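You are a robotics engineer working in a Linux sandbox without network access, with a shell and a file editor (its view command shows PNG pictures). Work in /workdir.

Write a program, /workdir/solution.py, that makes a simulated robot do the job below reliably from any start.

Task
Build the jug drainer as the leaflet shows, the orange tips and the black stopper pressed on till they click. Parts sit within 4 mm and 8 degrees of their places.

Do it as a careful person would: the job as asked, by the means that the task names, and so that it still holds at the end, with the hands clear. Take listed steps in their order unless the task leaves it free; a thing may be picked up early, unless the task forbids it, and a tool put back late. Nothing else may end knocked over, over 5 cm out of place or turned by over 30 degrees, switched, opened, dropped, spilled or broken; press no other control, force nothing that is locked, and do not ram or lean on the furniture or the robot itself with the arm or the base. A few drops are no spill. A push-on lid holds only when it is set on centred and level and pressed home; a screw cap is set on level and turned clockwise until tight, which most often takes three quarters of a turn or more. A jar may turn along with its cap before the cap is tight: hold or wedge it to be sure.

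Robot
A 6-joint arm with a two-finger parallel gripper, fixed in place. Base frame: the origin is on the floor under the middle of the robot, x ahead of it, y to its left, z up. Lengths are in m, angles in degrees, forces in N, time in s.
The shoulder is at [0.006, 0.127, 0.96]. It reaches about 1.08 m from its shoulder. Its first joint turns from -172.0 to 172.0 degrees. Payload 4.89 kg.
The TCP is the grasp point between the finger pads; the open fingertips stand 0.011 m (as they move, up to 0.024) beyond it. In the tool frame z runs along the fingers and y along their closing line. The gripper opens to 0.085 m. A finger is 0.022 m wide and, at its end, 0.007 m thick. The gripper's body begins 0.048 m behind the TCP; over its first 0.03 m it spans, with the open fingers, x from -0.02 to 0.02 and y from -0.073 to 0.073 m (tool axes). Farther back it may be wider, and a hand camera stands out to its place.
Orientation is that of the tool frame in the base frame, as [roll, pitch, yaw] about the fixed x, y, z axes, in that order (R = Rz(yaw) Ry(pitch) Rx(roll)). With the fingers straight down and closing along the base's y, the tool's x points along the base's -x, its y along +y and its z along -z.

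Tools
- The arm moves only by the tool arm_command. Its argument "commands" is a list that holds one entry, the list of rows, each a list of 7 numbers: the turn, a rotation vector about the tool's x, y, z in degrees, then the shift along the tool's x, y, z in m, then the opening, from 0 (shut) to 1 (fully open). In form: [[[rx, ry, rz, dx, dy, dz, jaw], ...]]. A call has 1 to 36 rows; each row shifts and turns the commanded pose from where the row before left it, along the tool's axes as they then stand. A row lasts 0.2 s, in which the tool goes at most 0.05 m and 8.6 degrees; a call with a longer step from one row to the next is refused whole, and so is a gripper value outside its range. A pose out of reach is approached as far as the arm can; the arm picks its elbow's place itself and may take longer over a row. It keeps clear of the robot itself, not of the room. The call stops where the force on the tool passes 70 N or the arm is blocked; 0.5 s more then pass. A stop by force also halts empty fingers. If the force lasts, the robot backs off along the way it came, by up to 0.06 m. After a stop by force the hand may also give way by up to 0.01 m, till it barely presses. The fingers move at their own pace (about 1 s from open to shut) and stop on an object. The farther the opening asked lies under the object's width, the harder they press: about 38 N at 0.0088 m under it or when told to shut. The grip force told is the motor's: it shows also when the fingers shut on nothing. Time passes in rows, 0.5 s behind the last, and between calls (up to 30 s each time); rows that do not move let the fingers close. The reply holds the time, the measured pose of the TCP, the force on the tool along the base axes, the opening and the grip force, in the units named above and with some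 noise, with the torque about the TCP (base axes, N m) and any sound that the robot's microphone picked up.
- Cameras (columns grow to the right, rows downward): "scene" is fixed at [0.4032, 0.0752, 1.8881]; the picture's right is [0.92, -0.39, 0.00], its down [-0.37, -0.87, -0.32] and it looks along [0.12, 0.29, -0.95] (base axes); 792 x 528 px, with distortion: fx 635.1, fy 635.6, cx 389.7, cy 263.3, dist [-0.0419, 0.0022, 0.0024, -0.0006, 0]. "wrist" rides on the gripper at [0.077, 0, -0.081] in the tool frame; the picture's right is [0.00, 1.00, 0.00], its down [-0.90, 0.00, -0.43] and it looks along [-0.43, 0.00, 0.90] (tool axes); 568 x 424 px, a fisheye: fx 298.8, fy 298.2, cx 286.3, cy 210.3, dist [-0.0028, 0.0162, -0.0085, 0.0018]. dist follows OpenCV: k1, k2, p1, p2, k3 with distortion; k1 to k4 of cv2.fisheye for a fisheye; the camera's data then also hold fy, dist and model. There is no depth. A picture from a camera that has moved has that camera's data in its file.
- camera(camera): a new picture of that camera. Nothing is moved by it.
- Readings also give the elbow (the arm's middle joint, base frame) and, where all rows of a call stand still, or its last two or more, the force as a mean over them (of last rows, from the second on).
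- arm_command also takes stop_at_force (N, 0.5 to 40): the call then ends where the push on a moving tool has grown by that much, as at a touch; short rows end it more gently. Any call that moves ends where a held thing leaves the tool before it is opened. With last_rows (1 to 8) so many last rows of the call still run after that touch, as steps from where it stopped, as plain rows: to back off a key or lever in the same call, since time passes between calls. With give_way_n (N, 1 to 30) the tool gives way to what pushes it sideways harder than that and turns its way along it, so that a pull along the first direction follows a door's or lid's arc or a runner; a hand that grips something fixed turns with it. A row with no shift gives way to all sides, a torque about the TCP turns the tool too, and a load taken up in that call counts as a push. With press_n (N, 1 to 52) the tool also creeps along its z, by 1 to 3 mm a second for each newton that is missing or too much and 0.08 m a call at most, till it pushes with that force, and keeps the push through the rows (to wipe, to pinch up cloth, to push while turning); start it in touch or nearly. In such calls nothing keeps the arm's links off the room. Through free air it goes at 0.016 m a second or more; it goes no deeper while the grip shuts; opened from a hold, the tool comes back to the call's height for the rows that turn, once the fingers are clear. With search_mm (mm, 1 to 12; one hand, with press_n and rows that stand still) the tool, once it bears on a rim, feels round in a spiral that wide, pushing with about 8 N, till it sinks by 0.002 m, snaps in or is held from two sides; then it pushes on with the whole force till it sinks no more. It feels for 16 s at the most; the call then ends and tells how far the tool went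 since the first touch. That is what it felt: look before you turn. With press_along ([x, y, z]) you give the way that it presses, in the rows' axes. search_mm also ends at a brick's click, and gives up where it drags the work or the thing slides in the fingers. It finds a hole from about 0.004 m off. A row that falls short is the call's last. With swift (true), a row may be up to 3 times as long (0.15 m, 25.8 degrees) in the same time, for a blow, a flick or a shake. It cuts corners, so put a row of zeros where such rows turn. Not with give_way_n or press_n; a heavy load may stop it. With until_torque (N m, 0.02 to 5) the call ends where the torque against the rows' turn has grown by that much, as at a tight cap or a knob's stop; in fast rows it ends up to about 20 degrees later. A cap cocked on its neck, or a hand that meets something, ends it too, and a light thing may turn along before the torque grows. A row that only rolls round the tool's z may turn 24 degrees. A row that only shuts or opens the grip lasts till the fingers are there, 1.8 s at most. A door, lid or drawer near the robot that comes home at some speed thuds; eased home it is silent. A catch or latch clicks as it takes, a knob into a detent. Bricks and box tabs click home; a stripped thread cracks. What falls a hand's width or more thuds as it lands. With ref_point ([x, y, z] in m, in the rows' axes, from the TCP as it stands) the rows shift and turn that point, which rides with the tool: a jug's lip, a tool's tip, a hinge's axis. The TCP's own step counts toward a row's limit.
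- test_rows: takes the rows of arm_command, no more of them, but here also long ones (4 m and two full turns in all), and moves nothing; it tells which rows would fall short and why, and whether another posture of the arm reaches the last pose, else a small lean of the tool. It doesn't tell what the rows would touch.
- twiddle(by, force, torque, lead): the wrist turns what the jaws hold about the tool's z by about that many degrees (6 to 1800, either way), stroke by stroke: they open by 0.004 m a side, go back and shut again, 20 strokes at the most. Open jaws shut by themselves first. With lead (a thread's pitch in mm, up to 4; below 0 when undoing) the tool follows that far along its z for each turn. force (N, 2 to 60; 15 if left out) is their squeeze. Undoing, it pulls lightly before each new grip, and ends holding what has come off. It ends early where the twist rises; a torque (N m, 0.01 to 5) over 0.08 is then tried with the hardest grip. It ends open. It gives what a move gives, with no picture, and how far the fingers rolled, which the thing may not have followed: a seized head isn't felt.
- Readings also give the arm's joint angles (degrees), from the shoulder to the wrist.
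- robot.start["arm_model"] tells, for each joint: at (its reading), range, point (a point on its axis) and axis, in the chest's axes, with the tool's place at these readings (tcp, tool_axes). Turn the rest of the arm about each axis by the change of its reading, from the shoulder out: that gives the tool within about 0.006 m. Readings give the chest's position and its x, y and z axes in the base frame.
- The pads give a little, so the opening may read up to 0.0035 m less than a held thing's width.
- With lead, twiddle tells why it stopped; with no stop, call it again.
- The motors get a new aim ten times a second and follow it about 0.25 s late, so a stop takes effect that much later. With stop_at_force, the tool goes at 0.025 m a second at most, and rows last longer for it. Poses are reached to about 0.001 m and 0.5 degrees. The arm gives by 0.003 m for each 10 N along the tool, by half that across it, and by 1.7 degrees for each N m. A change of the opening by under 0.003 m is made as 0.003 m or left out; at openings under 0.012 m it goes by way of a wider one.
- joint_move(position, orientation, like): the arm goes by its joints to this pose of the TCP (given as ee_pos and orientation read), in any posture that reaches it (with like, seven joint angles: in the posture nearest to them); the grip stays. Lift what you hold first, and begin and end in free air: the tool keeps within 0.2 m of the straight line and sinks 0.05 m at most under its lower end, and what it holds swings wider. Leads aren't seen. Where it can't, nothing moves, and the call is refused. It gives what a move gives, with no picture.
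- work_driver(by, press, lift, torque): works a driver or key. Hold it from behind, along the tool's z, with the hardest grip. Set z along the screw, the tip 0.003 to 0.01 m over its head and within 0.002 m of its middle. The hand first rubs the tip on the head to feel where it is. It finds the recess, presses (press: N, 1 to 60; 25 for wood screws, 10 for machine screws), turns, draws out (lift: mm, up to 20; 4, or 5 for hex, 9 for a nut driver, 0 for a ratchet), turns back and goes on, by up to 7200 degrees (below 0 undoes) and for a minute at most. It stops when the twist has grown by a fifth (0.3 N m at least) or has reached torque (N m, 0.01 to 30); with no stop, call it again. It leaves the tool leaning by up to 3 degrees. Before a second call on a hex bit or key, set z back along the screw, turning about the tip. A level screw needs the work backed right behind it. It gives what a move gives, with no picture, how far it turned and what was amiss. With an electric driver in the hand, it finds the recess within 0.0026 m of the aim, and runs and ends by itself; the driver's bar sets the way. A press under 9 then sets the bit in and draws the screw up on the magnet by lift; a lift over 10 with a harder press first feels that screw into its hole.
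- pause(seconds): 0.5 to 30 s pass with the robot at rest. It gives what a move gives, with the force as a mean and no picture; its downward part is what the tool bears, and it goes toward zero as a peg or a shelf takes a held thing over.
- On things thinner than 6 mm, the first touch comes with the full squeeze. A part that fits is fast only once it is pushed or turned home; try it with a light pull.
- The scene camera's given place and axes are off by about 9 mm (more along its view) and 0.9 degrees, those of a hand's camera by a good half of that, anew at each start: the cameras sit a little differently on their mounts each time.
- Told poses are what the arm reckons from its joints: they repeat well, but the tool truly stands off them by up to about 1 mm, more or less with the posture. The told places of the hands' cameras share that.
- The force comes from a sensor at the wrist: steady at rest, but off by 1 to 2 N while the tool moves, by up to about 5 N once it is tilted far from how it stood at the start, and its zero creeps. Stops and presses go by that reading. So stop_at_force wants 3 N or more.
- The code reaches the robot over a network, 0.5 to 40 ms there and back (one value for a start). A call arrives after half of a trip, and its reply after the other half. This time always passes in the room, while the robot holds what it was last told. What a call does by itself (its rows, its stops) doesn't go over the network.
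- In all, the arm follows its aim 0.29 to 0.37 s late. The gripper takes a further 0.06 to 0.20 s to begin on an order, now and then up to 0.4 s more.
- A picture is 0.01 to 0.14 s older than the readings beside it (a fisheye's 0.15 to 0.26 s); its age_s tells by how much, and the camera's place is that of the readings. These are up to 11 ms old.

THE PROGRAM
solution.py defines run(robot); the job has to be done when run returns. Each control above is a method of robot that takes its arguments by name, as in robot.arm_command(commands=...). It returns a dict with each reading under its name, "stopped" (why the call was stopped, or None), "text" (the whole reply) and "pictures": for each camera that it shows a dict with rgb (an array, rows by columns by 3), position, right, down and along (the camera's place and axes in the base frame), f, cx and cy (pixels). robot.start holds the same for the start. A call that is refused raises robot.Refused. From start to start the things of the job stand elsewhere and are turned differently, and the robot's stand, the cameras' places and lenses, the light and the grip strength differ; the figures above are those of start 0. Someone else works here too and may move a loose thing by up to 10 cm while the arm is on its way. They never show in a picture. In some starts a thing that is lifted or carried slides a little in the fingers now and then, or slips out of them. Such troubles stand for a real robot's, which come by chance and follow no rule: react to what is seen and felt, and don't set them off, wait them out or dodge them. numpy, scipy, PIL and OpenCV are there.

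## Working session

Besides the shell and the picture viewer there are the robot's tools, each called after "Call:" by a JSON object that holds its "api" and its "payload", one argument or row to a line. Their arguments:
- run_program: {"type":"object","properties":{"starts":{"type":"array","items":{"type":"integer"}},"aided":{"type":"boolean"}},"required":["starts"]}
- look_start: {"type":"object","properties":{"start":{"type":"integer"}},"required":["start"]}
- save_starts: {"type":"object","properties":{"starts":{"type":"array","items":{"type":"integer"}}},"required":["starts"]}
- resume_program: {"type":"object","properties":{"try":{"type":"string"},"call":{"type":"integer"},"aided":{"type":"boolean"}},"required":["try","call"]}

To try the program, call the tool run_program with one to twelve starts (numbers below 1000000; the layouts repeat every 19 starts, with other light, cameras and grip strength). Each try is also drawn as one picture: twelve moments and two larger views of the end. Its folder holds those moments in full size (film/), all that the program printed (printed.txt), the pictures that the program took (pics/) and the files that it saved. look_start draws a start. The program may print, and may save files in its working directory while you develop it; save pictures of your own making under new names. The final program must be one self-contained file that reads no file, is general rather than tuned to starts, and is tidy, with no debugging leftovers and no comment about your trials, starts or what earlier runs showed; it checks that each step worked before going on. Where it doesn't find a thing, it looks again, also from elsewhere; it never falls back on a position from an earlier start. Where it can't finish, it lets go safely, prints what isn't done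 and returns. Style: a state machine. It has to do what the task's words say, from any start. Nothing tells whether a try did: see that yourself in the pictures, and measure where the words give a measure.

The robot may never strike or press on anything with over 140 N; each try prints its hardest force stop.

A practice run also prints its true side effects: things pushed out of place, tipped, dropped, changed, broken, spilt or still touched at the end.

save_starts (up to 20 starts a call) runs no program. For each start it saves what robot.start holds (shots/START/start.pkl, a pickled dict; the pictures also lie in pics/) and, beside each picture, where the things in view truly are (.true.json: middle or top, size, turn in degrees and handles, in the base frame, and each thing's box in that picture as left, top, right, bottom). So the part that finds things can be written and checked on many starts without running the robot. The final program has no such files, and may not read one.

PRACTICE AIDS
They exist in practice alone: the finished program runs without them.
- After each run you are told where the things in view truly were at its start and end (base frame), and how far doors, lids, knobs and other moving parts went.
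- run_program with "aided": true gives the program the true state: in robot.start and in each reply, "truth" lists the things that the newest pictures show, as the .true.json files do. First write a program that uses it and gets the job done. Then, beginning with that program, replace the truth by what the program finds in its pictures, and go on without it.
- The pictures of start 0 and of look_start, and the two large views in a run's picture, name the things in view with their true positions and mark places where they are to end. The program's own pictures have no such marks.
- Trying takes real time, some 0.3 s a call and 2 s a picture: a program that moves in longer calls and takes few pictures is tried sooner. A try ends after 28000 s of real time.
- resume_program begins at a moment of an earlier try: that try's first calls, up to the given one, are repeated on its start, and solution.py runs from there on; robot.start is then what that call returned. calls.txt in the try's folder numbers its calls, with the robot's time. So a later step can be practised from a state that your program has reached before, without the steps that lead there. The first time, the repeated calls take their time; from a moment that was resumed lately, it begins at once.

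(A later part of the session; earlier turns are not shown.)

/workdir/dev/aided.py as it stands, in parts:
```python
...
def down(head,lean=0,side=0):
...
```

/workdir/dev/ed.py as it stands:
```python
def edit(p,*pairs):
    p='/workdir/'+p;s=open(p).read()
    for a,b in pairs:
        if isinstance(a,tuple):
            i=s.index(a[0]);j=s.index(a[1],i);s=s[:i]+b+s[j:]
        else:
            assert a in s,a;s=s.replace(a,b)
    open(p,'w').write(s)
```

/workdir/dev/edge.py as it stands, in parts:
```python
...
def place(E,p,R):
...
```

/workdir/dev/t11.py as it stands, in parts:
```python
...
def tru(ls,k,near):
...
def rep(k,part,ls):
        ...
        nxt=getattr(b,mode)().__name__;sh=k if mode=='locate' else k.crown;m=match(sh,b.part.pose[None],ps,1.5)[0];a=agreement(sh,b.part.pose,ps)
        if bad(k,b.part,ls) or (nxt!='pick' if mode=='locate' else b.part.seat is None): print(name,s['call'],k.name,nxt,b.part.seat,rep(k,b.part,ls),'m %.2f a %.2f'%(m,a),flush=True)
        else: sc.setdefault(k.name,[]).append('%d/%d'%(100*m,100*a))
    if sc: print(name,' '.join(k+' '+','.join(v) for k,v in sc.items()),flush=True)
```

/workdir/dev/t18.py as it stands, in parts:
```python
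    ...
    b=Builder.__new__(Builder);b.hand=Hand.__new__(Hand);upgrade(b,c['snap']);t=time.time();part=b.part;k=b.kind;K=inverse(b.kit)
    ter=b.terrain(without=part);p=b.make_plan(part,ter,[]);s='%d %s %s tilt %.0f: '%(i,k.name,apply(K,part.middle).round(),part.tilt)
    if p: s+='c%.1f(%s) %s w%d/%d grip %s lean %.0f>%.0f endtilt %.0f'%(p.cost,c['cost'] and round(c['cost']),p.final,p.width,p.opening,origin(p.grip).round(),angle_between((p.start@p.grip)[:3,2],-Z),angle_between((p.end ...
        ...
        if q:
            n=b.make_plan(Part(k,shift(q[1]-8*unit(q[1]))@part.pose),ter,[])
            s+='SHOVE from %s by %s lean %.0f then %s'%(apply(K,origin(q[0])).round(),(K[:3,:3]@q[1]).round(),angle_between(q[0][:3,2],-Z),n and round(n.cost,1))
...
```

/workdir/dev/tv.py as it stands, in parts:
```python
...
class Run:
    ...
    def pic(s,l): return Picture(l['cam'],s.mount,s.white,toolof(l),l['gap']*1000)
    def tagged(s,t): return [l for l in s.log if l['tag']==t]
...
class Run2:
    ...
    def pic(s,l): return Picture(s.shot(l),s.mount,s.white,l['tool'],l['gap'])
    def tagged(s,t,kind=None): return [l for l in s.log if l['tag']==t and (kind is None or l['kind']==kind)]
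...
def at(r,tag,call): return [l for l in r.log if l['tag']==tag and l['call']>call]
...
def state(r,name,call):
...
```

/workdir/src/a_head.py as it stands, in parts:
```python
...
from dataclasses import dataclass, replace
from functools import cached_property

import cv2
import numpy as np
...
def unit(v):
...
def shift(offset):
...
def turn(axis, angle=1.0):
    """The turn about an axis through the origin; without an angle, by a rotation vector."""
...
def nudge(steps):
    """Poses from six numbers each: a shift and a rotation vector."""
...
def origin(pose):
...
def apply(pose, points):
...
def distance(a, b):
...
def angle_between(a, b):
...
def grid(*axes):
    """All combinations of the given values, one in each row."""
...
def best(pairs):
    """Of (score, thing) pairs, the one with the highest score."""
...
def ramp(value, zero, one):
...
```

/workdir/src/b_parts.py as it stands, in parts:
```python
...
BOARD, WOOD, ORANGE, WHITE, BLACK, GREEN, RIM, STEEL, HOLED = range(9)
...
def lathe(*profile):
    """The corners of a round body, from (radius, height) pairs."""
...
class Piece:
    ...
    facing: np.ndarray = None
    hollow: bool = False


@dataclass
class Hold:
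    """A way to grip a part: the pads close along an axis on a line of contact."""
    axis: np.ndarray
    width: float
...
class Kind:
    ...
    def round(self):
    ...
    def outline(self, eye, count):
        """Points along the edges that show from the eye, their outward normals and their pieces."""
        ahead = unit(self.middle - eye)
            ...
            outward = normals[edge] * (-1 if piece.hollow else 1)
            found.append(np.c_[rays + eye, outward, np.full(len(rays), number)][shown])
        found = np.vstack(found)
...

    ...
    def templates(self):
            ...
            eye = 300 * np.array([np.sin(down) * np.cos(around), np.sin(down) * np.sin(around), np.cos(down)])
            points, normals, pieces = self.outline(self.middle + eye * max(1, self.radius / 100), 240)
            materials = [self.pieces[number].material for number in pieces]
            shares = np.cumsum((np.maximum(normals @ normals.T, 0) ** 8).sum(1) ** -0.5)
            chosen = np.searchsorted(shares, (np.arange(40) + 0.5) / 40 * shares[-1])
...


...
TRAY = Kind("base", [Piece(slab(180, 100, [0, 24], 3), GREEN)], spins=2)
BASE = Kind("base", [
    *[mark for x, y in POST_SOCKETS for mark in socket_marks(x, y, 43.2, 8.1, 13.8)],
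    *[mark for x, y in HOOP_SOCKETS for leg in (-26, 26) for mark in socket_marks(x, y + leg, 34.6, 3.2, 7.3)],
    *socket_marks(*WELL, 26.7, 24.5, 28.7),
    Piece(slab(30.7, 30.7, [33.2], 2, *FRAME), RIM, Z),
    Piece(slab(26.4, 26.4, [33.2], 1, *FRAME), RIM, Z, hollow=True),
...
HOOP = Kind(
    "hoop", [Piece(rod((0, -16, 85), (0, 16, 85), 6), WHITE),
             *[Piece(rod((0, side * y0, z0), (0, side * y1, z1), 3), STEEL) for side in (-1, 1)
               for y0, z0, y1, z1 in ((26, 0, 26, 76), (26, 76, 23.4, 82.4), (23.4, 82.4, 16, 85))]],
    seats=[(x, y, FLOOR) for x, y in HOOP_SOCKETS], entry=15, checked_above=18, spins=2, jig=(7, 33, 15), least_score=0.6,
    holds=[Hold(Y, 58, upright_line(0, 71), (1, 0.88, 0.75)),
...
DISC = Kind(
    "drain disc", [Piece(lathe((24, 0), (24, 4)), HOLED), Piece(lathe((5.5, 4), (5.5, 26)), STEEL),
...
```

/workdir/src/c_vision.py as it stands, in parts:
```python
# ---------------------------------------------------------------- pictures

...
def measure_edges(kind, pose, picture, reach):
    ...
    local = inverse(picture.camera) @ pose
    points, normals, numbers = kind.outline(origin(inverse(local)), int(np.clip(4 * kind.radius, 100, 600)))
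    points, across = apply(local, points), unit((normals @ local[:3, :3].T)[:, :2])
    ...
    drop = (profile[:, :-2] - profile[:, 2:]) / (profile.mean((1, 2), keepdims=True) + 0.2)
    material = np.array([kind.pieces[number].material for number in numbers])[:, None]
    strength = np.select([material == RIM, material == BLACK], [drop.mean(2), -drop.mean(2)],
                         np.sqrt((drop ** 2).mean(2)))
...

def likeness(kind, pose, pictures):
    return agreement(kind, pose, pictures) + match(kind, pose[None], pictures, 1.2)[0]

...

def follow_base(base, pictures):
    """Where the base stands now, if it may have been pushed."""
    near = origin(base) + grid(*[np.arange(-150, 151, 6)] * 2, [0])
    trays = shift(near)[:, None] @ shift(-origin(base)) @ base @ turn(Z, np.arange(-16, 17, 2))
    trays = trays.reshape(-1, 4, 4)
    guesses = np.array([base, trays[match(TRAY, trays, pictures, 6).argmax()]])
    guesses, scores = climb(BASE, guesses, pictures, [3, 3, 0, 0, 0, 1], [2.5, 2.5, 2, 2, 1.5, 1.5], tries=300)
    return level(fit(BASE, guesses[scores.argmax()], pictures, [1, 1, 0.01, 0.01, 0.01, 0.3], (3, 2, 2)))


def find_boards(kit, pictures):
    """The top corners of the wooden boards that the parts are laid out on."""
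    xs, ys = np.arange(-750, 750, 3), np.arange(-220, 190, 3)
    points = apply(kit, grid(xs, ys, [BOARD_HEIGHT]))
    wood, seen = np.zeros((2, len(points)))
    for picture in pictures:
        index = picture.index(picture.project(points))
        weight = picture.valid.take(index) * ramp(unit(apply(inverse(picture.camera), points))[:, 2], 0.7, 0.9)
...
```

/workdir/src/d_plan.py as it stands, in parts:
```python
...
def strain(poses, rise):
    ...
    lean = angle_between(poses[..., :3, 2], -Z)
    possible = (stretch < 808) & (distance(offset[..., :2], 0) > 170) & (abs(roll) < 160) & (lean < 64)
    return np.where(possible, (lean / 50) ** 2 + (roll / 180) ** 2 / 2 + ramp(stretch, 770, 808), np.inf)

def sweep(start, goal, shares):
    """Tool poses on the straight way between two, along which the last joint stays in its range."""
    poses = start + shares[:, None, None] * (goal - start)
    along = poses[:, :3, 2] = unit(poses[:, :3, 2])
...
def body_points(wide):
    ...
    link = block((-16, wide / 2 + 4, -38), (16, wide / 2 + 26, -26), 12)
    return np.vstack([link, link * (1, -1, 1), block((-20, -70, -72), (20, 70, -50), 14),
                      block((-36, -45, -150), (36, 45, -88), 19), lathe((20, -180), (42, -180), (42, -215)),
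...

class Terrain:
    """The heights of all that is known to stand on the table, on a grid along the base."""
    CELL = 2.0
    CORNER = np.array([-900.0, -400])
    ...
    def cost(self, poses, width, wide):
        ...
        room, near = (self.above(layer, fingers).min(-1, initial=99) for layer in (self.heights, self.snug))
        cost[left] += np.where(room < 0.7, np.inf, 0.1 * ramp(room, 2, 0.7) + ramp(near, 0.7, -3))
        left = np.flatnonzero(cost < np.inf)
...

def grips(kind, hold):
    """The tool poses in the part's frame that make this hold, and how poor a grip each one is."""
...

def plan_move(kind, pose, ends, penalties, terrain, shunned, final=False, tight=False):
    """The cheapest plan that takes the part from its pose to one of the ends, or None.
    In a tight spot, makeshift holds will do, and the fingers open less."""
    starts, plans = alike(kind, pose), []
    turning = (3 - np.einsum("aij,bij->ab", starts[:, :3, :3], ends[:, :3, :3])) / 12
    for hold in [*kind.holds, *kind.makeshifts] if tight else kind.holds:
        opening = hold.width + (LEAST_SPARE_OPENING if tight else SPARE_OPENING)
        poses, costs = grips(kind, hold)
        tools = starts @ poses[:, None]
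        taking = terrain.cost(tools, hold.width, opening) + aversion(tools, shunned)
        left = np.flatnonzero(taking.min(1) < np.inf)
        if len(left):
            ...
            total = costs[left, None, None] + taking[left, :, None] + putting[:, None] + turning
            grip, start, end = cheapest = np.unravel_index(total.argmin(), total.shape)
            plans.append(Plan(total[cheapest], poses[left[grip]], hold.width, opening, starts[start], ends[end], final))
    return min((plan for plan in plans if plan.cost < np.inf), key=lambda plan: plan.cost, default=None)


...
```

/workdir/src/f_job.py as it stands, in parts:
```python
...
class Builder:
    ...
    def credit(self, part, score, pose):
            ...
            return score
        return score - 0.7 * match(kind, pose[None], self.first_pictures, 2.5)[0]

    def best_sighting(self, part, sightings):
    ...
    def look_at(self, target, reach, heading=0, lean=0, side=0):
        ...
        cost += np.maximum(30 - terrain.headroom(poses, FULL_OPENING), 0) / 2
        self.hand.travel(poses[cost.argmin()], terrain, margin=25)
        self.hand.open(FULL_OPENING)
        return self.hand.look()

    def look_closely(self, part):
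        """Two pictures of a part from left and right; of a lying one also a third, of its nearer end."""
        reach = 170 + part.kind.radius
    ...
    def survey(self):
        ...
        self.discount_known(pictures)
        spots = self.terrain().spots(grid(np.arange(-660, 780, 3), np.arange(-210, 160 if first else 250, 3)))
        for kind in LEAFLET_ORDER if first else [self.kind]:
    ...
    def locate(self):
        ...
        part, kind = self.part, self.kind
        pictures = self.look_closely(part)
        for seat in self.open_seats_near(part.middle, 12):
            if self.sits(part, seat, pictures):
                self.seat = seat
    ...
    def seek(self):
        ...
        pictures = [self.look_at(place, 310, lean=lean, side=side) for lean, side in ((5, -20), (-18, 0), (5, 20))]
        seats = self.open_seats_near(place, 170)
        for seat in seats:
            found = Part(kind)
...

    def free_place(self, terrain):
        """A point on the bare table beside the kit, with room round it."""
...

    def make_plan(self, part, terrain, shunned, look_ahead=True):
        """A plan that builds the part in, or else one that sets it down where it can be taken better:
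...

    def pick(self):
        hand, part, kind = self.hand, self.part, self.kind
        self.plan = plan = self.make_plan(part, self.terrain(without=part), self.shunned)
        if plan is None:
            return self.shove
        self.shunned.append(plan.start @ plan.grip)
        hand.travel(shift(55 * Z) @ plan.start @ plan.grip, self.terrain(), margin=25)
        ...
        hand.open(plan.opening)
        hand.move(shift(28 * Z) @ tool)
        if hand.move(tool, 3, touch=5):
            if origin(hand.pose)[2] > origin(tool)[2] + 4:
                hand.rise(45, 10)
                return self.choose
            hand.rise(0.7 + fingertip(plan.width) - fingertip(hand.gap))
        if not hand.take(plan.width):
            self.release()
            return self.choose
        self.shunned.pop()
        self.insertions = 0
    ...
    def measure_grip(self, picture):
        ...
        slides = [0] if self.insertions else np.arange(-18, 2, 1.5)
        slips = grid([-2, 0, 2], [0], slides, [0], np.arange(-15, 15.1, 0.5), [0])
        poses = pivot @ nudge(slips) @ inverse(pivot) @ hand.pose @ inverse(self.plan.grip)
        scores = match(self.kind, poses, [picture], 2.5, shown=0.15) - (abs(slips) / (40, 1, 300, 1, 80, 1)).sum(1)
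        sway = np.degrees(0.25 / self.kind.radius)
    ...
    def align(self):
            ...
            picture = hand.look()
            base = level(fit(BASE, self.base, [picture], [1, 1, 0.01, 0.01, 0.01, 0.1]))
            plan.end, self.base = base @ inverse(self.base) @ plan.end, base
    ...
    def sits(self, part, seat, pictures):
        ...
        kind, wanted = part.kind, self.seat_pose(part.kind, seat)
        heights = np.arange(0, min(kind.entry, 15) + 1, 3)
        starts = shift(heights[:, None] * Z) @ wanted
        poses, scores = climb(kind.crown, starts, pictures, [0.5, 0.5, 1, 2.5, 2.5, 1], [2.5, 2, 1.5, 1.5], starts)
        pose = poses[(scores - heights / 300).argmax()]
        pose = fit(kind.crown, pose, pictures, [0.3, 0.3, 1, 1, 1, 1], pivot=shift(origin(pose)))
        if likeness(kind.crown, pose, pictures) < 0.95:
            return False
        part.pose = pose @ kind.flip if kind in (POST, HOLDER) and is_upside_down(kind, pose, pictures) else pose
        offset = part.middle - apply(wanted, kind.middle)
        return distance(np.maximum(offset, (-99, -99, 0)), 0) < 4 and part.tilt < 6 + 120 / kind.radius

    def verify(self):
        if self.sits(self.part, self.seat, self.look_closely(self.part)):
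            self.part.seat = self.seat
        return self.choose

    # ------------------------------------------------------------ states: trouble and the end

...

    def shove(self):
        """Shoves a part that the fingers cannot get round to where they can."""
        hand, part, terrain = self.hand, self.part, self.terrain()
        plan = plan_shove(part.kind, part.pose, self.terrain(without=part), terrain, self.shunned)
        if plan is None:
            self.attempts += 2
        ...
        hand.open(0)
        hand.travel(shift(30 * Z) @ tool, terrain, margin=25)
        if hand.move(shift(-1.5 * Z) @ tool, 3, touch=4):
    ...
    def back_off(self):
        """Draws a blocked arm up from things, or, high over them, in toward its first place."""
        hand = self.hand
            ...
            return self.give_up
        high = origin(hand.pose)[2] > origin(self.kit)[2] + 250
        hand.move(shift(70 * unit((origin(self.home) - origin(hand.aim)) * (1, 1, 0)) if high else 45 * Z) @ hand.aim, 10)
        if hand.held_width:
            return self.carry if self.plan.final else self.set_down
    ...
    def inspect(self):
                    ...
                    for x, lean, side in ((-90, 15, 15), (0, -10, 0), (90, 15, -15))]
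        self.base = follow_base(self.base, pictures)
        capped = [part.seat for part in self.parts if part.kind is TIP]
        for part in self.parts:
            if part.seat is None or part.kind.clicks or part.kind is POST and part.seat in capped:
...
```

```bash
cd /workdir && cp -r src src_017 && export OMP_NUM_THREADS=1 OPENBLAS_NUM_THREADS=1 && python - <<'E'
import sys;sys.path.insert(0,'dev')
from ed import edit
edit('src/b_parts.py',
('''    hollow: bool = False

''','''    hollow: bool = False

    def material_from(self, eye):
        """The holes in a piece show only from above; otherwise it is bare steel."""
        return STEEL if self.material == HOLED and unit(eye)[2] < 0.7 else self.material

'''),
('their outward normals and their pieces."""','their outward normals and their materials."""'),
("np.full(len(rays), number)][shown])","np.full(len(rays), piece.material_from(eye))][shown])"),
("""            points, normals, pieces = self.outline(self.middle + eye * max(1, self.radius / 100), 240)
            materials = [self.pieces[number].material for number in pieces]
""","""            points, normals, materials = self.outline(self.middle + eye * max(1, self.radius / 100), 240)
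"""))
edit('src/c_vision.py',
("points, normals, numbers = kind.outline(","points, normals, materials = kind.outline("),
("    material = np.array([kind.pieces[number].material for number in numbers])[:, None]\n","    material = materials[:, None]\n"),
(("def follow_base(","def find_boards"),'''def follow_base(base, pictures):
    """Where the base stands now. It may have been pushed, but only a clearly better match shows that."""
    def settle(pose):
        pose = level(fit(BASE, pose, pictures, [1, 1, 0.01, 0.01, 0.01, 0.15]))
        return likeness(BASE, pose, pictures, shown=0.3), pose

    score, pose = settle(base)
    if score > 1.2:
        return pose
    far = base @ nudge(grid(*[np.arange(-150, 151, 6)] * 2, [0], [0], [0], np.arange(-16, 17, 2)))
    near = base @ nudge(grid(*[np.arange(-24, 25, 2)] * 2, [0], [0], [0], np.arange(-6, 7)))
    guesses = np.array([far[match(TRAY, far, pictures, 6).argmax()], near[match(BASE, near, pictures, 2.5).argmax()]])
    guesses, _ = climb(BASE, guesses, pictures, [3, 3, 0, 0, 0, 1], [2.5, 2.5, 2, 2, 1.5, 1.5], tries=300)
    return best([(0.8, base), (score + 0.1, pose), *map(settle, guesses)])[1]


'''),
('''def likeness(kind, pose, pictures):
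    return agreement(kind, pose, pictures) + match(kind, pose[None], pictures, 1.2)[0]''',
'''def likeness(kind, pose, pictures, shown=0.6):
    return agreement(kind, pose, pictures) + match(kind, pose[None], pictures, 1.2, shown=shown)[0]'''))
edit('src/d_plan.py',
(("    possible = (stretch < 808)","\n\ndef sweep"),'''    fold = distance(offset, 0)
    possible = (stretch < 808) & (fold > 240) & (distance(offset[..., :2], 0) > 150) & (abs(roll) < 160) & (lean < 64)
    strains = (lean / 50) ** 2 + (roll / 180) ** 2 / 2 + ramp(stretch, 770, 808) + ramp(fold, 280, 240)
    return np.where(possible, strains, np.inf)
'''),
(("    return np.vstack([link, link * (1, -1, 1), block((-20","\n\nclass Terrain"),
'''    palm = block((-20, -70, -72), (20, 70, -50), 14), block((-20, -60, -90), (20, 60, -86), 14)
    barrel = lathe((24, -84), (39, -94), (39, -122), (39, -150), (20, -180), (42, -180), (42, -215))
    box = block((-58, -24, -130), (-42, 24, -83), 16)
    camera = block((66, -16, -108), (98, 16, -78), 16), block((45, 0, -125), (85, 0, -110), 15)
    return np.vstack([link, link * (1, -1, 1), *palm, barrel, box, *camera])
'''),
("0.1 * ramp(room, 2, 0.7) + ramp(near, 0.7, -3))","0.1 * ramp(room, 2, 0.7) + 2 * ramp(near, 0.7, -3))"),
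(("def plan_move(","        poses, costs = grips"),'''def plan_move(kind, pose, ends, penalties, terrain, shunned, final=False, tight=False):
    """The cheapest plan that takes the part from its pose to one of the ends, or None.
    In a tight spot the fingers may open less, and a makeshift hold will do for setting the part down."""
    starts, plans = alike(kind, pose), []
    turning = (3 - np.einsum("aij,bij->ab", starts[:, :3, :3], ends[:, :3, :3])) / 12
    holds = [*kind.holds, *kind.makeshifts] if tight and not final else kind.holds
    for hold, spare in product(holds, [SPARE_OPENING, LEAST_SPARE_OPENING] if tight else [SPARE_OPENING]):
        opening = hold.width + spare
'''),
("        taking = terrain.cost(tools, hold.width, opening) + aversion(tools, shunned)\n",
 "        taking = terrain.cost(tools, hold.width, opening) + aversion(tools, shunned) + (SPARE_OPENING - spare) / 6\n"))
edit('src/a_head.py',("from functools import cached_property\n","from functools import cached_property\nfrom itertools import product\n"))
edit('src/f_job.py',
("        return score - 0.7 * match(kind, pose[None], self.first_pictures, 2.5)[0]\n",
 "        return score - 1.5 * max(match(kind, pose[None], self.first_pictures, 2.5)[0] - 0.35, 0)\n"),
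("""        self.hand.travel(poses[cost.argmin()], terrain, margin=25)
""","""        try:
            self.hand.travel(poses[cost.argmin()], terrain, margin=25)
        except Blocked:
            if self.hand.stopped:
                raise
"""),
("np.arange(-210, 160 if first else 250, 3)","np.arange(-210, 160, 3) if first else np.arange(-165, 250, 3)"),
("""        pictures = self.look_closely(part)
        for seat in self.open_seats_near(part.middle, 12):""","""        pictures = self.look_closely(part)
        self.base = follow_base(self.base, pictures)
        for seat in self.open_seats_near(part.middle, 12):"""),
("""        seats = self.open_seats_near(place, 170)
""","""        self.base = follow_base(self.base, pictures)
        seats = self.open_seats_near(place, 170)
"""),
("base = level(fit(BASE, self.base, [picture], [1, 1, 0.01, 0.01, 0.01, 0.1]))","base = follow_base(self.base, [picture])"),
("""        if self.sits(self.part, self.seat, self.look_closely(self.part)):
""","""        pictures = self.look_closely(self.part)
        self.base = follow_base(self.base, pictures)
        if self.sits(self.part, self.seat, pictures):
"""),
(("    def make_plan(","    def pick("),'''    def make_plan(self, part, terrain, shunned, tight=False):
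        """A plan that builds the part in, or that stands it upright in the open."""
        kind, plans = self.kind, []
        if kind.jig or part.tilt < 45:
            ends = alike(kind, shift(kind.let_go * Z) @ self.seat_pose(kind, self.seat))
            plans.append(plan_move(kind, part.pose, ends, 0, terrain, shunned, final=True, tight=tight))
        if not kind.jig and not (part.tilt < 45 and plans[0] and plans[0].cost < 3):
            places = self.free_places(terrain)
            ends = np.concatenate([places @ attitudes(kind, tilt, np.inf)[0] for tilt in (0, *kind.topples_upright)])
            plans.append(plan_move(kind, part.pose, ends, 5 if part.tilt < 45 else 3, terrain, shunned, tight=tight))
        return cheapest(plans)

    def make_thorough_plan(self, part, terrain, shunned):
        """Also weighs tight grips, and first laying the part in the open, where it can be taken better."""
        kind, plans = self.kind, [self.make_plan(part, terrain, shunned)]
        if plans[0] and plans[0].cost < 6.5:
            return plans[0]
        plans.append(self.make_plan(part, terrain, shunned, tight=True))
        places = self.free_places(terrain)
        lying = min(kind.rests, key=lambda tilt: abs(tilt - 90))
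        if abs(lying - 90) < 5:
            ends = places[::2] @ attitudes(kind, lying, np.inf)[0]
            sequels = [self.make_plan(Part(kind, end), terrain, []) for end in ends]
            penalties = np.array([1.5 + sequel.cost if sequel else np.inf for sequel in sequels])
            plans.append(plan_move(kind, part.pose, ends, penalties, terrain, shunned, tight=True))
        if distance(part.middle, origin(places[0])) > 70:
            bottom = part.middle * (1, 1, 0) + apply(part.pose, kind.corners)[:, 2].min() * Z
            plans.append(plan_move(kind, part.pose, places @ shift(-bottom) @ part.pose, 10, terrain, shunned, tight=True))
        return cheapest(plans)

'''),
(("    def free_place(","    def make_plan("),'''    def free_places(self, terrain):
        """Level poses, turned all ways, at a point on the bare table beside the kit with room round it."""
        points = apply(self.kit, grid(np.arange(480, 700, 10), [-40, -20, 0], [1]))
        around = points[:, None] + lathe((0, 0), (40, 0), (70, 0), (100, 0))
        crowding = (terrain.above(terrain.heights, around) < 0).sum(1)
        return shift(points[(crowding + distance(points, origin(self.kit)) / 100).argmin()]) @ turn(Z, np.arange(0, 360, 30))

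'''),
("""        self.plan = plan = self.make_plan(part, self.terrain(without=part), self.shunned)
        if plan is None:
            return self.shove
""","""        self.plan = plan = self.make_thorough_plan(part, self.terrain(without=part), self.shunned)
        if plan is None or plan.cost > 18 and self.plan_to_shove():
            return self.shove
"""),
("""        hand.move(shift(28 * Z) @ tool)
        if hand.move(tool, 3, touch=5):
            if origin(hand.pose)[2] > origin(tool)[2] + 4:
                hand.rise(45, 10)
""","""        hand.move(shift(52 * Z) @ tool)
        if hand.move(tool, 3, touch=5):
            if origin(hand.pose)[2] > origin(tool)[2] + 4:
                hand.rise(45, 10)
"""),
("""    def shove(self):""","""    def plan_to_shove(self):
        return plan_shove(self.kind, self.part.pose, self.terrain(without=self.part), self.terrain(), self.shunned)

    def shove(self):"""),
("""        hand, part, terrain = self.hand, self.part, self.terrain()
        plan = plan_shove(part.kind, part.pose, self.terrain(without=part), terrain, self.shunned)
""","""        hand, part, plan = self.hand, self.part, self.plan_to_shove()
"""),
("hand.travel(shift(30 * Z) @ tool, terrain, margin=25)","hand.travel(shift(30 * Z) @ tool, self.terrain(), margin=25)"),
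("slips = grid([-2, 0, 2], [0], slides, [0], np.arange(-15, 15.1, 0.5), [0])",
 "slips = grid([-2, 0, 2], [0], slides, np.arange(-9, 9.1, 1.5) if self.kind is HOOP else [0], np.arange(-15, 15.1, 0.5), [0])"),
("(40, 1, 300, 1, 80, 1)","(40, 1, 300, 80, 80, 1)"),
("or, high over them, in toward its first place.","or, high over them, toward the middle of its reach."),
("""        high = origin(hand.pose)[2] > origin(self.kit)[2] + 250
        hand.move(shift(70 * unit((origin(self.home) - origin(hand.aim)) * (1, 1, 0)) if high else 45 * Z) @ hand.aim, 10)
""","""        outward = (origin(hand.pose) - SHOULDER) * (1, 1, 0)
        high = origin(hand.pose)[2] > origin(self.kit)[2] + 210
        hand.move(shift(np.clip(550 - distance(outward, 0), -60, 60) * unit(outward) * high + (25 if high else 45) * Z) @ hand.aim, 10)
"""))
edit('src/d_plan.py',
("    return min((plan for plan in plans if plan.cost < np.inf), key=lambda plan: plan.cost, default=None)\n","    return cheapest(plans)\n"),
("            grip, start, end = cheapest = np.unravel_index","            grip, start, end = least = np.unravel_index"),("total[cheapest]","total[least]"),
("def grips(kind, hold):",'''def cheapest(plans):
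    return min((plan for plan in plans if plan and plan.cost < np.inf), key=lambda plan: plan.cost, default=None)


def grips(kind, hold):'''))
E
cat > dev/t21.py <<'E'
# follow_base on logged pictures, from true and displaced guesses
exec(open('/workdir/dev/tv.py').read())
R=np.random.default_rng(1)
for name in sys.argv[1:]:
    r=Run2(name);S=[l for l in r.log if l['tag']=='state'];out={}
    for s,n in zip(S,S[1:]):
        if s['name'] not in('align','verify','locate','seek','inspect'): continue
        ls=[l for l in r.log if l['tag']==s['name'] and s['call']<l['call']<=n['call']][:1 if s['name']=='align' else 3]
        t=[t for l in ls for t in l['truth'] if 'base' in t['name']]
        if not t: continue
        ps=[r.pic(l) for l in ls];B=s['snap']['base'];c=np.array(t[0]['centre'])*1000;f=follow_base(B,ps);e=distance(origin(f)[:2],c[:2])
        g=shift(np.r_[unit(R.normal(size=2))*R.uniform(3,20),0])@B@turn(Z,R.normal()*1.5);f2=follow_base(g,ps);e2=distance(origin(f2)[:2],c[:2])
        out.setdefault(s['name'],[]).append('%d'%(100*likeness(BASE,f,ps,.3))+('!%d(%.0f)'%(s['call'],e) if e>2.5 else '')+('' if e2<2.5 else '=' if f2 is g else 'x%.0f'%e2))
    for k,v in out.items(): print(name,k,' '.join(v),flush=True)
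E
(timeout 570 python dev/t21.py 017_start43 > /tmp/v1.txt 2>&1 & timeout 570 python dev/t21.py 016_start28 017_start45 > /tmp/v2.txt 2>&1; wait); cat /tmp/v1.txt /tmp/v2.txt | cut -c1-900
```

```text
017_start43 locate 137 125!63(3) 122!92(5)= 118 116 93!174(4)x10 117x3 106!237(3)x3 106!265(5)x5 93 106 105 109 0!369(11)= 0!387(11)= 93!417(3) 93!448(3)x3 19!485(9)= 96 96 96 94 96 0!592(9)= 0!610(9)= 44!640(9)= 94 100 105 107 103 86 86 84 88 43= 49= 74= 22= 25=
017_start43 align 140 131 131 130 121 105 109 107 96 81!405(13)= 45!431(9)= 45!462(11) 42!466(10)= 47!625(9)= 34!655(9)= 84!682(3)= 37!711(10)= 34!738(10)= 38!767(10)= 82!794(79)= 87= 39!808(10)= 91= 84= 91 91= 72= 45= 46=
017_start43 verify 132 118 115 93 86 77= 60= 58= 54= 99 98 97 101 52!691(10)= 103 104 101 80 87 83 92 55= 58=
017_start43 seek 105 104 86 35=
017_start43 inspect 87
016_start28 locate 127 139 0= 121 108!147(3)x3 33= 113x3 108!240(3)x3 108!268(4)x3 101 91x3 84x3 13= 0= 75= 23=
016_start28 align 132 117 127 128 116 100 109 111 90 88 70= 53= 128= 93= 73= 53= 49=
016_start28 verify 122 116 104 88 79= 76= 60= 57= 59= 93 87 83= 95 92 65= 63=
017_start45 locate 126 114x3 81= 100= 102= 36= 68= 103 106 103 87= 0= 0= 99 87!370(4)x4 85 85 77= 71= 116x15 79= 0= 0= 103!592(9)x7 76= 90
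017_start45 align 124 108 119 118 108 90 93 89 87 87 90 60= 123=
017_start45 verify 107 104 92 80 68= 75= 45= 40= 40= 89 83 82 89
017_start45 seek 87 97 100 85 83 87 85 82
```

```bash
cd /workdir && export OMP_NUM_THREADS=1 OPENBLAS_NUM_THREADS=1 && python - <<'E'
import sys;sys.path.insert(0,'dev')
from ed import edit
edit('src/c_vision.py',
(("def follow_base(","def find_boards"),'''def follow_base(base, pictures, far=False):
    """Where the base stands now. It may have been pushed a little, or far, but only a clearly better fit shows that."""
    def settle(pose):
        pose = level(fit(BASE, pose, pictures, [1, 1, 0.01, 0.01, 0.01, 0.1]))
        return likeness(BASE, pose, pictures, shown=0.3), pose

    def scan(kind, step, count):
        poses = base @ nudge(grid(*[np.arange(-count, count + 1) * step] * 2, [0], [0], [0], np.arange(-6, 7) * step / 2))
        return poses[peaks(BASE, poses, match(kind, poses, pictures, step, shown=0.3), 3 * step, 3)]

    score, pose = settle(base)
    if score > 1.1:
        return pose
    guesses = np.concatenate([scan(BASE, 2, 10), scan(TRAY, 6, 25)]) if far else scan(BASE, 2, 10)
    guesses, _ = climb(BASE, guesses, pictures, [3, 3, 0, 0, 0, 1], [2.5, 2.5, 2, 2, 1.5, 1.5], tries=200)
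    return best([(score + 0.15, pose), *map(settle, guesses)])[1]


'''))
edit('src/f_job.py',
("""        self.base = follow_base(self.base, pictures)
        for seat in self.open_seats_near(part.middle, 12):""","""        for seat in self.open_seats_near(part.middle, 12):"""),
("""        self.base = follow_base(self.base, pictures)
        seats = self.open""","""        seats = self.open"""),
(("    def verify(self):","    # -------"),'''    def verify(self):
        if self.sits(self.part, self.seat, self.look_closely(self.part)):
            self.part.seat = self.seat
        return self.choose if self.attempts == 1 and self.part.seat is not None else self.inspect

'''),
("self.base = follow_base(self.base, pictures)\n        capped","self.base = follow_base(self.base, pictures, far=True)\n        capped"),
("""                hand.rise(45, 10)
                return self.choose""","""                hand.rise(45, 10)
                return self.inspect"""),
("""            self.release()
            return self.choose
        self.shunned.pop()""","""            self.release()
            return self.inspect
        self.shunned.pop()"""))
edit('dev/t21.py',("not in('align','verify','locate','seek','inspect')","not in('align','inspect')"),("follow_base(B,ps)","follow_base(B,ps,far)"),("follow_base(g,ps)","follow_base(g,ps,far)"),("ps=[r.pic(l) for l in ls];","far=s['name']=='inspect';ps=[r.pic(l) for l in ls];"),("R.uniform(3,20)","R.uniform(3,100 if far else 15)"))
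E
(timeout 570 python dev/t21.py 017_start4{3,1,0,6} 014_start{1,2} > /tmp/v1.txt 2>&1 & timeout 570 python dev/t21.py 016_start{28,30,35,38} 017_start45 > /tmp/v2.txt 2>&1; wait); cat /tmp/v1.txt /tmp/v2.txt | cut -c1-900
```

```text
017_start43 align 140 131 131 130 121 105 110 107 96 83!405(8)x23 69!431(4)x4 85x4 83 105!625(3)x8 71!655(6) 84!682(3) 69!711(16)x7 62!738(4)x5 69!767(5)x3 71!794(3) 87 64!808(30)x9 91x9 84x11 91 91 72x4 49x4 46x6
017_start43 inspect 87
017_start41 align 112 104 119 119 108 96 83 103 89 79x21 79 61x3 61 115 59x11 53x3 52x5 45x5 49x5 51!821(3)x5 53x3
017_start41 inspect 98 102 102 103 102 100
017_start40 align 134 116 116 124 108 100 110 104 95 84 85 86x4 82 111x11 63x4 70x5 51x4 52x6 49x5
017_start46 align 139 119 123 126 115 103 109 100 94 98 82x3 71x9 125x4 58x21 74x7 50x5 44x5
014_start1 align 121 122 126 125 112x3 106 102 110 101 92 84 73x5 125x8 70 61x6 54x6
014_start2 align 124 112x4 120 122 102 97 103x3 94 88 90 71x3 76x18 115 57x14 71x7 48 50x6
016_start28 align 132 117 127 128 116 100 109 111 90 88 70x4 57x10 128x14 92x4 73x27 49x3 50x7
016_start30 align 135 112 110 117 111 103 104 107 101 90x3 80 69 108x9 69x8 75x5 49x9
016_start35 align 138 123 124 127 115 105 107 107 98 97x12 80 70 133 66x4 74x3 51x3
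016_start38 align 137 126 129x6 128 116 102 109 103 95 104 79 76 47x40 124x5 74x17 52x6 49
017_start45 align 124 108 119 117 108 89 93 89 87 86x10 90 60x3 123
```

```bash
cd /workdir && export OMP_NUM_THREADS=1 OPENBLAS_NUM_THREADS=1 && python - <<'E'
import sys;sys.path.insert(0,'dev')
from ed import edit
edit('src/c_vision.py',
(("def follow_base(","def find_boards"),'''def settle_base(base, pictures):
    return level(fit(BASE, base, pictures, [1, 1, 0.01, 0.01, 0.01, 0.1]))


def follow_base(base, pictures):
    """Where the base stands now, if it may have been pushed."""
    guesses = []
    for kind, step, count in ((BASE, 2, 10), (TRAY, 6, 25)):
        shifts = step * np.arange(-count, count + 1)
        poses = base @ nudge(grid(shifts, shifts, [0], [0], [0], np.arange(-6, 7) * step / 2))
        guesses += [poses[number] for number in peaks(BASE, poses, match(kind, poses, pictures, step), 3 * step, 3)]
    guesses, _ = climb(BASE, np.array(guesses), pictures, [3, 3, 0, 0, 0, 1], [2.5, 2.5, 2, 2, 1.5, 1.5], tries=200)
    return max((settle_base(pose, pictures) for pose in (base, *guesses)), key=lambda pose: likeness(BASE, pose, pictures))


'''),
('''def likeness(kind, pose, pictures, shown=0.6):
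    return agreement(kind, pose, pictures) + match(kind, pose[None], pictures, 1.2, shown=shown)[0]''',
'''def likeness(kind, pose, pictures):
    return agreement(kind, pose, pictures) + match(kind, pose[None], pictures, 1.2)[0]'''))
edit('src/f_job.py',("follow_base(self.base, pictures, far=True)","follow_base(self.base, pictures)"),("follow_base(self.base, [picture])","settle_base(self.base, [picture])"))
edit('dev/t21.py',("not in('align','inspect')","not in('inspect',)"),(",ps,far)",",ps)"),("likeness(BASE,f,ps,.3)","likeness(BASE,f,ps)"))
E
cat > dev/t19.py <<'E'
exec(open('/workdir/dev/tv.py').read())
for name,calls in(('017_start43',(662,691,774,932)),('016_start28',[0]),('016_start30',[0]),('016_start35',[0]),('016_start38',[0]),('017_start40',[0]),('017_start41',[0]),('017_start46',[0])):
    r=Run2(name)
    for c in calls:
        if c==0: c=r.tagged('verify','drain disc')[0]['call']-3
        b=state(r,'verify',c);ls=at(r,'verify',c)[:2];ps=[r.pic(l) for l in ls]
        if name.endswith('43'): b.base=state(r,'verify',932).base
        t=[t for l in ls for t in l['truth'] if 'disc' in t['name']][0];C=np.array(t['centre'])*1000;W=b.seat_pose(DISC,0)
        ok=b.sits(b.part,0,ps);q=refine(DISC,[W],ps,b.terrain(),False)
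        print(name,c,'true',t['tilt'],(C-apply(W,DISC.middle)).round(1),'sits',ok,round(b.part.tilt),(b.part.middle-apply(W,DISC.middle)).round(1),'%.2f'%likeness(DISC,b.part.pose,ps),'refine',round(angle_between(q[:3,2],Z)),(apply(q,DISC.middle)-apply(W,DISC.middle)).round(1),'%.2f'%likeness(DISC,q,ps))
E
(timeout 570 python dev/t21.py 017_start4{3,1,0,6} 014_start{1,2}  016_start{28,30,35,38} > /tmp/v1.txt 2>&1 & timeout 570 python dev/t19.py > /tmp/v2.txt 2>&1; wait); cat /tmp/v1.txt /tmp/v2.txt | cut -c1-900
```

```text
017_start43 inspect 87
017_start41 inspect 99 102 102 103 102 102
017_start43 662 true 19 [-6.8  4.2  6.6] sits False 0 [-9.3  5.6 -0. ] 0.73 refine 132 [-2.2  0.3 -0.2] 0.92
017_start43 691 true 13 [-1.8  2.2  4.6] sits True 8 [ 1.4  2.5 -0.7] 0.96 refine 16 [-1.   1.9  7.2] 1.59
017_start43 774 true 14 [-2.8  3.2  4.6] sits True 6 [ 0.4  2.  -0.2] 0.95 refine 14 [-2.1  3.3  6. ] 1.53
017_start43 932 true 12 [-1.8  2.2  4.6] sits True 5 [0.3 0.9 3.1] 1.03 refine 15 [-0.2  1.6  6. ] 1.54
016_start28 432 true 0 [ 0.2  0.7 -0.2] sits True 5 [ 1.8 -0.9  0.8] 1.28 refine 6 [1.8 1.  2.3] 1.49
016_start30 430 true 0 [ 0.2  0.4 -1.5] sits True 2 [1.3 0.1 0.4] 1.41 refine 0 [ 0.7 -0.2  0. ] 1.36
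016_start35 427 true 0 [ 0.9 -0.5 -0.7] sits True 3 [ 1.2 -1.6  0.5] 1.32 refine 0 [ 1.3 -0.9  0. ] 1.26
016_start38 430 true 0 [-0.5  0.2 -0. ] sits True 6 [1.5 0.5 2.7] 1.41 refine 7 [1.6 0.6 2.7] 1.46
017_start40 466 true 0 [ 0.9  0.1 -0.6] sits True 1 [0.5 0.1 0.7] 1.42 refine 0 [0.7 0.  0. ] 1.36
017_start41 706 true 0 [ 1.4 -0.6 -0.1] sits True 2 [ 0.5 -1.7  0.1] 1.31 refine 6 [ 1.8 -0.5  1.7] 1.44
017_start46 549 true 0 [ 0.4 -0.5 -0.4] sits True 2 [ 0.5 -0.5  1.8] 1.49 refine 2 [ 0.8 -0.2  1.5] 1.50
```

```bash
cd /workdir && export OMP_NUM_THREADS=1 OPENBLAS_NUM_THREADS=1 && python - <<'E'
import sys;sys.path.insert(0,'dev')
from ed import edit
edit('src/f_job.py',
(("        heights = np.arange(0, min(kind.entry, 15)","        part.pose = pose @ kind.flip if kind in"),
'''        heights = np.arange(0, min(kind.entry, 15) + 1, 3)
        starts, fits = shift(heights[:, None] * Z) @ wanted, []
        for spread, tries, bonus in (([0.5, 0.5, 1, 2.5, 2.5, 1], 80, 0.2), ([2, 2, 2, 7, 7, 6], 400, 0)):
            poses, scores = climb(kind.crown, starts, pictures, spread, [2.5, 2, 1.5, 1.5], starts, tries)
            pose = poses[(scores - heights / 300).argmax()]
            pose = fit(kind.crown, pose, pictures, [0.3, 0.3, 1, 1, 1, 1], pivot=shift(origin(pose)))
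            fits.append((likeness(kind.crown, pose, pictures) + bonus, pose))
        score, pose = best(fits)
        if score < 1.15:
            return False
'''))
edit('dev/t11.py',("    r=Run2(name);S=","    r=Run2(name);S="),("print(name,s['call'],k.name,nxt,b.part.seat,rep(k,b.part,ls),'m %.2f a %.2f'%(m,a),flush=True)","print(name,s['call'],k.name,nxt,b.part.seat,rep(k,b.part,ls),'m %.2f a %.2f'%(m,a),flush=True) if mode=='locate' or b.part.seat is None or (tru(ls,k,b.part.middle) or {}).get('tilt',0)%180>6 else 0"),
("sc.setdefault(k.name,[]).append('%d/%d'%(100*m,100*a))","sc.setdefault(k.name,[]).append(100*likeness(sh,b.part.pose,ps))"),("k+' '+','.join(v)","k+' %d'%min(v)"))
E
(timeout 570 python dev/t11.py verify 017_start4{0,1,2,4,5,6} 015_start24 > /tmp/v1.txt 2>&1 & (timeout 200 python dev/t19.py | cut -c1-90;  timeout 370 python dev/t11.py verify 016_start{28,30,35,38} 014_start{1,2,4,7,11} )> /tmp/v2.txt 2>&1; wait); cat /tmp/v1.txt /tmp/v2.txt | cut -c1-300
```

```text
017_start40 post 157 collar 133 orange tip 180 hoop 132 drain disc 141 spoon holder 155 divider 127
017_start41 791 divider inspect None tilt 15/11 err [-0.8 -3.6 -0.3] m 0.71 a 0.61
017_start41 collar 132 orange tip 164 hoop 118 drain disc 131 spoon holder 156 divider 132
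017_start42 421 hoop inspect None tilt 0/88 err [  -7.5 -109.7   60.8] m 0.32 a 0.18
017_start42 post 157 collar 139 orange tip 170 hoop 121
017_start44 post 151 collar 129 orange tip 176
017_start45 post 141 collar 122 orange tip 152 hoop 130
017_start46 post 142 collar 128 orange tip 167 hoop 126 spoon holder 162 divider 133
015_start24 982 hoop inspect None tilt 6/5 err [ 0.6 -0.2  0.2] m 0.75 a 0.51
015_start24 post 134 orange tip 162 hoop 122 spoon holder 152 divider 129
017_start43 662 true 19 [-6.8  4.2  6.6] sits False 0 [-9.3  5.6 -0. ] 0.73 refine 132 [-2
017_start43 691 true 13 [-1.8  2.2  4.6] sits False 14 [-1.   2.7  5.6] 1.50 refine 16 [-1
017_start43 774 true 14 [-2.8  3.2  4.6] sits False 15 [-2.   3.1  6.4] 1.50 refine 14 [-2
017_start43 932 true 12 [-1.8  2.2  4.6] sits False 13 [-0.5  1.9  6.4] 1.54 refine 15 [-0
016_start28 432 true 0 [ 0.2  0.7 -0.2] sits True 5 [ 1.8 -0.9  0.8] 1.28 refine 6 [1.8 1.
016_start30 430 true 0 [ 0.2  0.4 -1.5] sits True 2 [1.3 0.1 0.4] 1.41 refine 0 [ 0.7 -0.2
016_start35 427 true 0 [ 0.9 -0.5 -0.7] sits True 3 [ 1.2 -1.6  0.5] 1.32 refine 0 [ 1.3 -
016_start38 430 true 0 [-0.5  0.2 -0. ] sits True 6 [1.5 0.5 2.7] 1.41 refine 7 [1.6 0.6 2
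017_start40 466 true 0 [ 0.9  0.1 -0.6] sits True 1 [0.5 0.1 0.7] 1.42 refine 0 [0.7 0.  0
017_start41 706 true 0 [ 1.4 -0.6 -0.1] sits True 2 [ 0.5 -1.7  0.1] 1.31 refine 6 [ 1.8 -
017_start46 549 true 0 [ 0.4 -0.5 -0.4] sits True 2 [ 0.5 -0.5  1.8] 1.49 refine 2 [ 0.8 -
016_start28 collar 131 orange tip 175 hoop 129 spoon holder 158 divider 131
016_start30 post 156 collar 147 orange tip 173 hoop 140 stopper 182 spoon holder 163 divider 133
016_start35 post 151 collar 136 orange tip 174 hoop 116 drain disc 131 spoon holder 150 divider 134
016_start38 post 153 collar 130 orange tip 169 hoop 123 spoon holder 157 divider 131
014_start1 post 156 collar 138 orange tip 174 hoop 108 spoon holder 164 divider 133
014_start2 post 137 collar 129 orange tip 151 hoop 123 spoon holder 158 divider 124
014_start4 post 154 collar 132 orange tip 171 hoop 129 drain disc 137 spoon holder 151 divider 127
014_start7 post 149 collar 141 orange tip 165 hoop 124 drain disc 140 spoon holder 164 divider 127
014_start11 post 142 collar 137 orange tip 155 hoop 127 spoon holder 163 divider 131
```

```bash
cd /workdir && export OMP_NUM_THREADS=1 OPENBLAS_NUM_THREADS=1 && cat dev/t17.py; sed -i 's/p=b.make_plan(part,ter,\[\])/p=b.make_thorough_plan(part,ter,[])/; s/n=b.make_plan(/n=b.make_thorough_plan(/' dev/t18.py; python dev/t17.py 017_start4{1,2,3,4,5,6}; ls /tmp/cases*
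```

```text
# collect the cases where pick had no plan, or a dear one
exec(open('/workdir/dev/tv.py').read())
cases=[]
for name in sys.argv[1:]:
    r=Run2(name);S=[l for l in r.log if l['tag']=='state'];seen=[]
    for s,n in zip(S,S[1:]):
        if s['name']!='pick': continue
        p=n['snap']['plan'];d=s['snap'];part=d['parts'][d['part']]
        if p is None or p['cost']>4:
            m=apply(part['pose'],KINDS[part['kind']].middle)
            if any(distance(m,o)<12 for o in seen): continue
            seen.append(m);ls=[l for l in r.log if l['tag']=='locate' and l['call']<=s['call']][-2:]
            cases.append(dict(name=name,call=s['call'],snap=d,cost=p and p['cost'],pics=[(r.shot(l),r.mount,r.white,l['tool'],l['gap']) for l in ls]))
pickle.dump(cases,open('/tmp/cases_%s.pkl'%sys.argv[1][:3],'wb'));ims=[]
for i,c in enumerate(cases):
    d=c['snap'];part=d['parts'][d['part']];k=KINDS[part['kind']];T=inverse(d['kit'])@part['pose']
    print(i,c['name'][-2:],c['call'],k.name,apply(T,k.middle).round(),'tilt %.0f head %.0f'%(angle_between(T[:3,2],Z),bearing(T[:3,2])),c['cost'] and round(c['cost'],1))
    if c['cost'] is None:
        im=draw(Picture(*c['pics'][0]),[(k,part['pose'])],100,1.45);cv2.putText(im,str(i),(5,22),0,.8,(0,0,255),2);ims.append(im)
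mont(ims,'/workdir/view/a.png',5)
0 41 204 collar [-42.  44.  25.] tilt 0 head 107 6.3
1 41 468 orange tip [-207.  -15.   11.] tilt 96 head -134 9.3
2 42 355 hoop [-282.  -87.    8.] tilt 91 head 17 13.0
3 42 385 hoop [-279. -107.   14.] tilt 89 head 16 5.9
4 43 324 hoop [-217. -110.   14.] tilt 89 head 78 12.9
5 43 339 hoop [-206. -119.   14.] tilt 88 head 74 8.0
6 43 376 hoop [599.  -0.   5.] tilt 88 head 79 10.5
7 43 519 stopper [141. -70.  32.] tilt 90 head 139 7.4
8 44 66 post [-91.  71.  28.] tilt 89 head 6 5.3
9 44 363 orange tip [-70.  49.  30.] tilt 98 head 140 17.4
10 45 292 orange tip [-255.  104.   12.] tilt 90 head -2 14.6
11 45 531 stopper [311. -70.  19.] tilt 180 head 88 13.2
12 45 552 stopper [649.  -2.  12.] tilt 90 head -15 5.5
13 46 296 orange tip [-176.  122.   12.] tilt 90 head 80 12.3
/tmp/cases_015.pkl
/tmp/cases_017.pklTraceback (most recent call last):
  File "/workdir/dev/t17.py", line 20, in <module>
    mont(ims,'/workdir/view/a.png',5)
    ~~~~^^^^^^^^^^^^^^^^^^^^^^^^^^^^^
  File "/workdir/dev/mont.py", line 9, in mont
    h=max(i.shape[0] for i in ims);w=max(i.shape[1] for i in ims)
ValueError: max() iterable argument is empty
```

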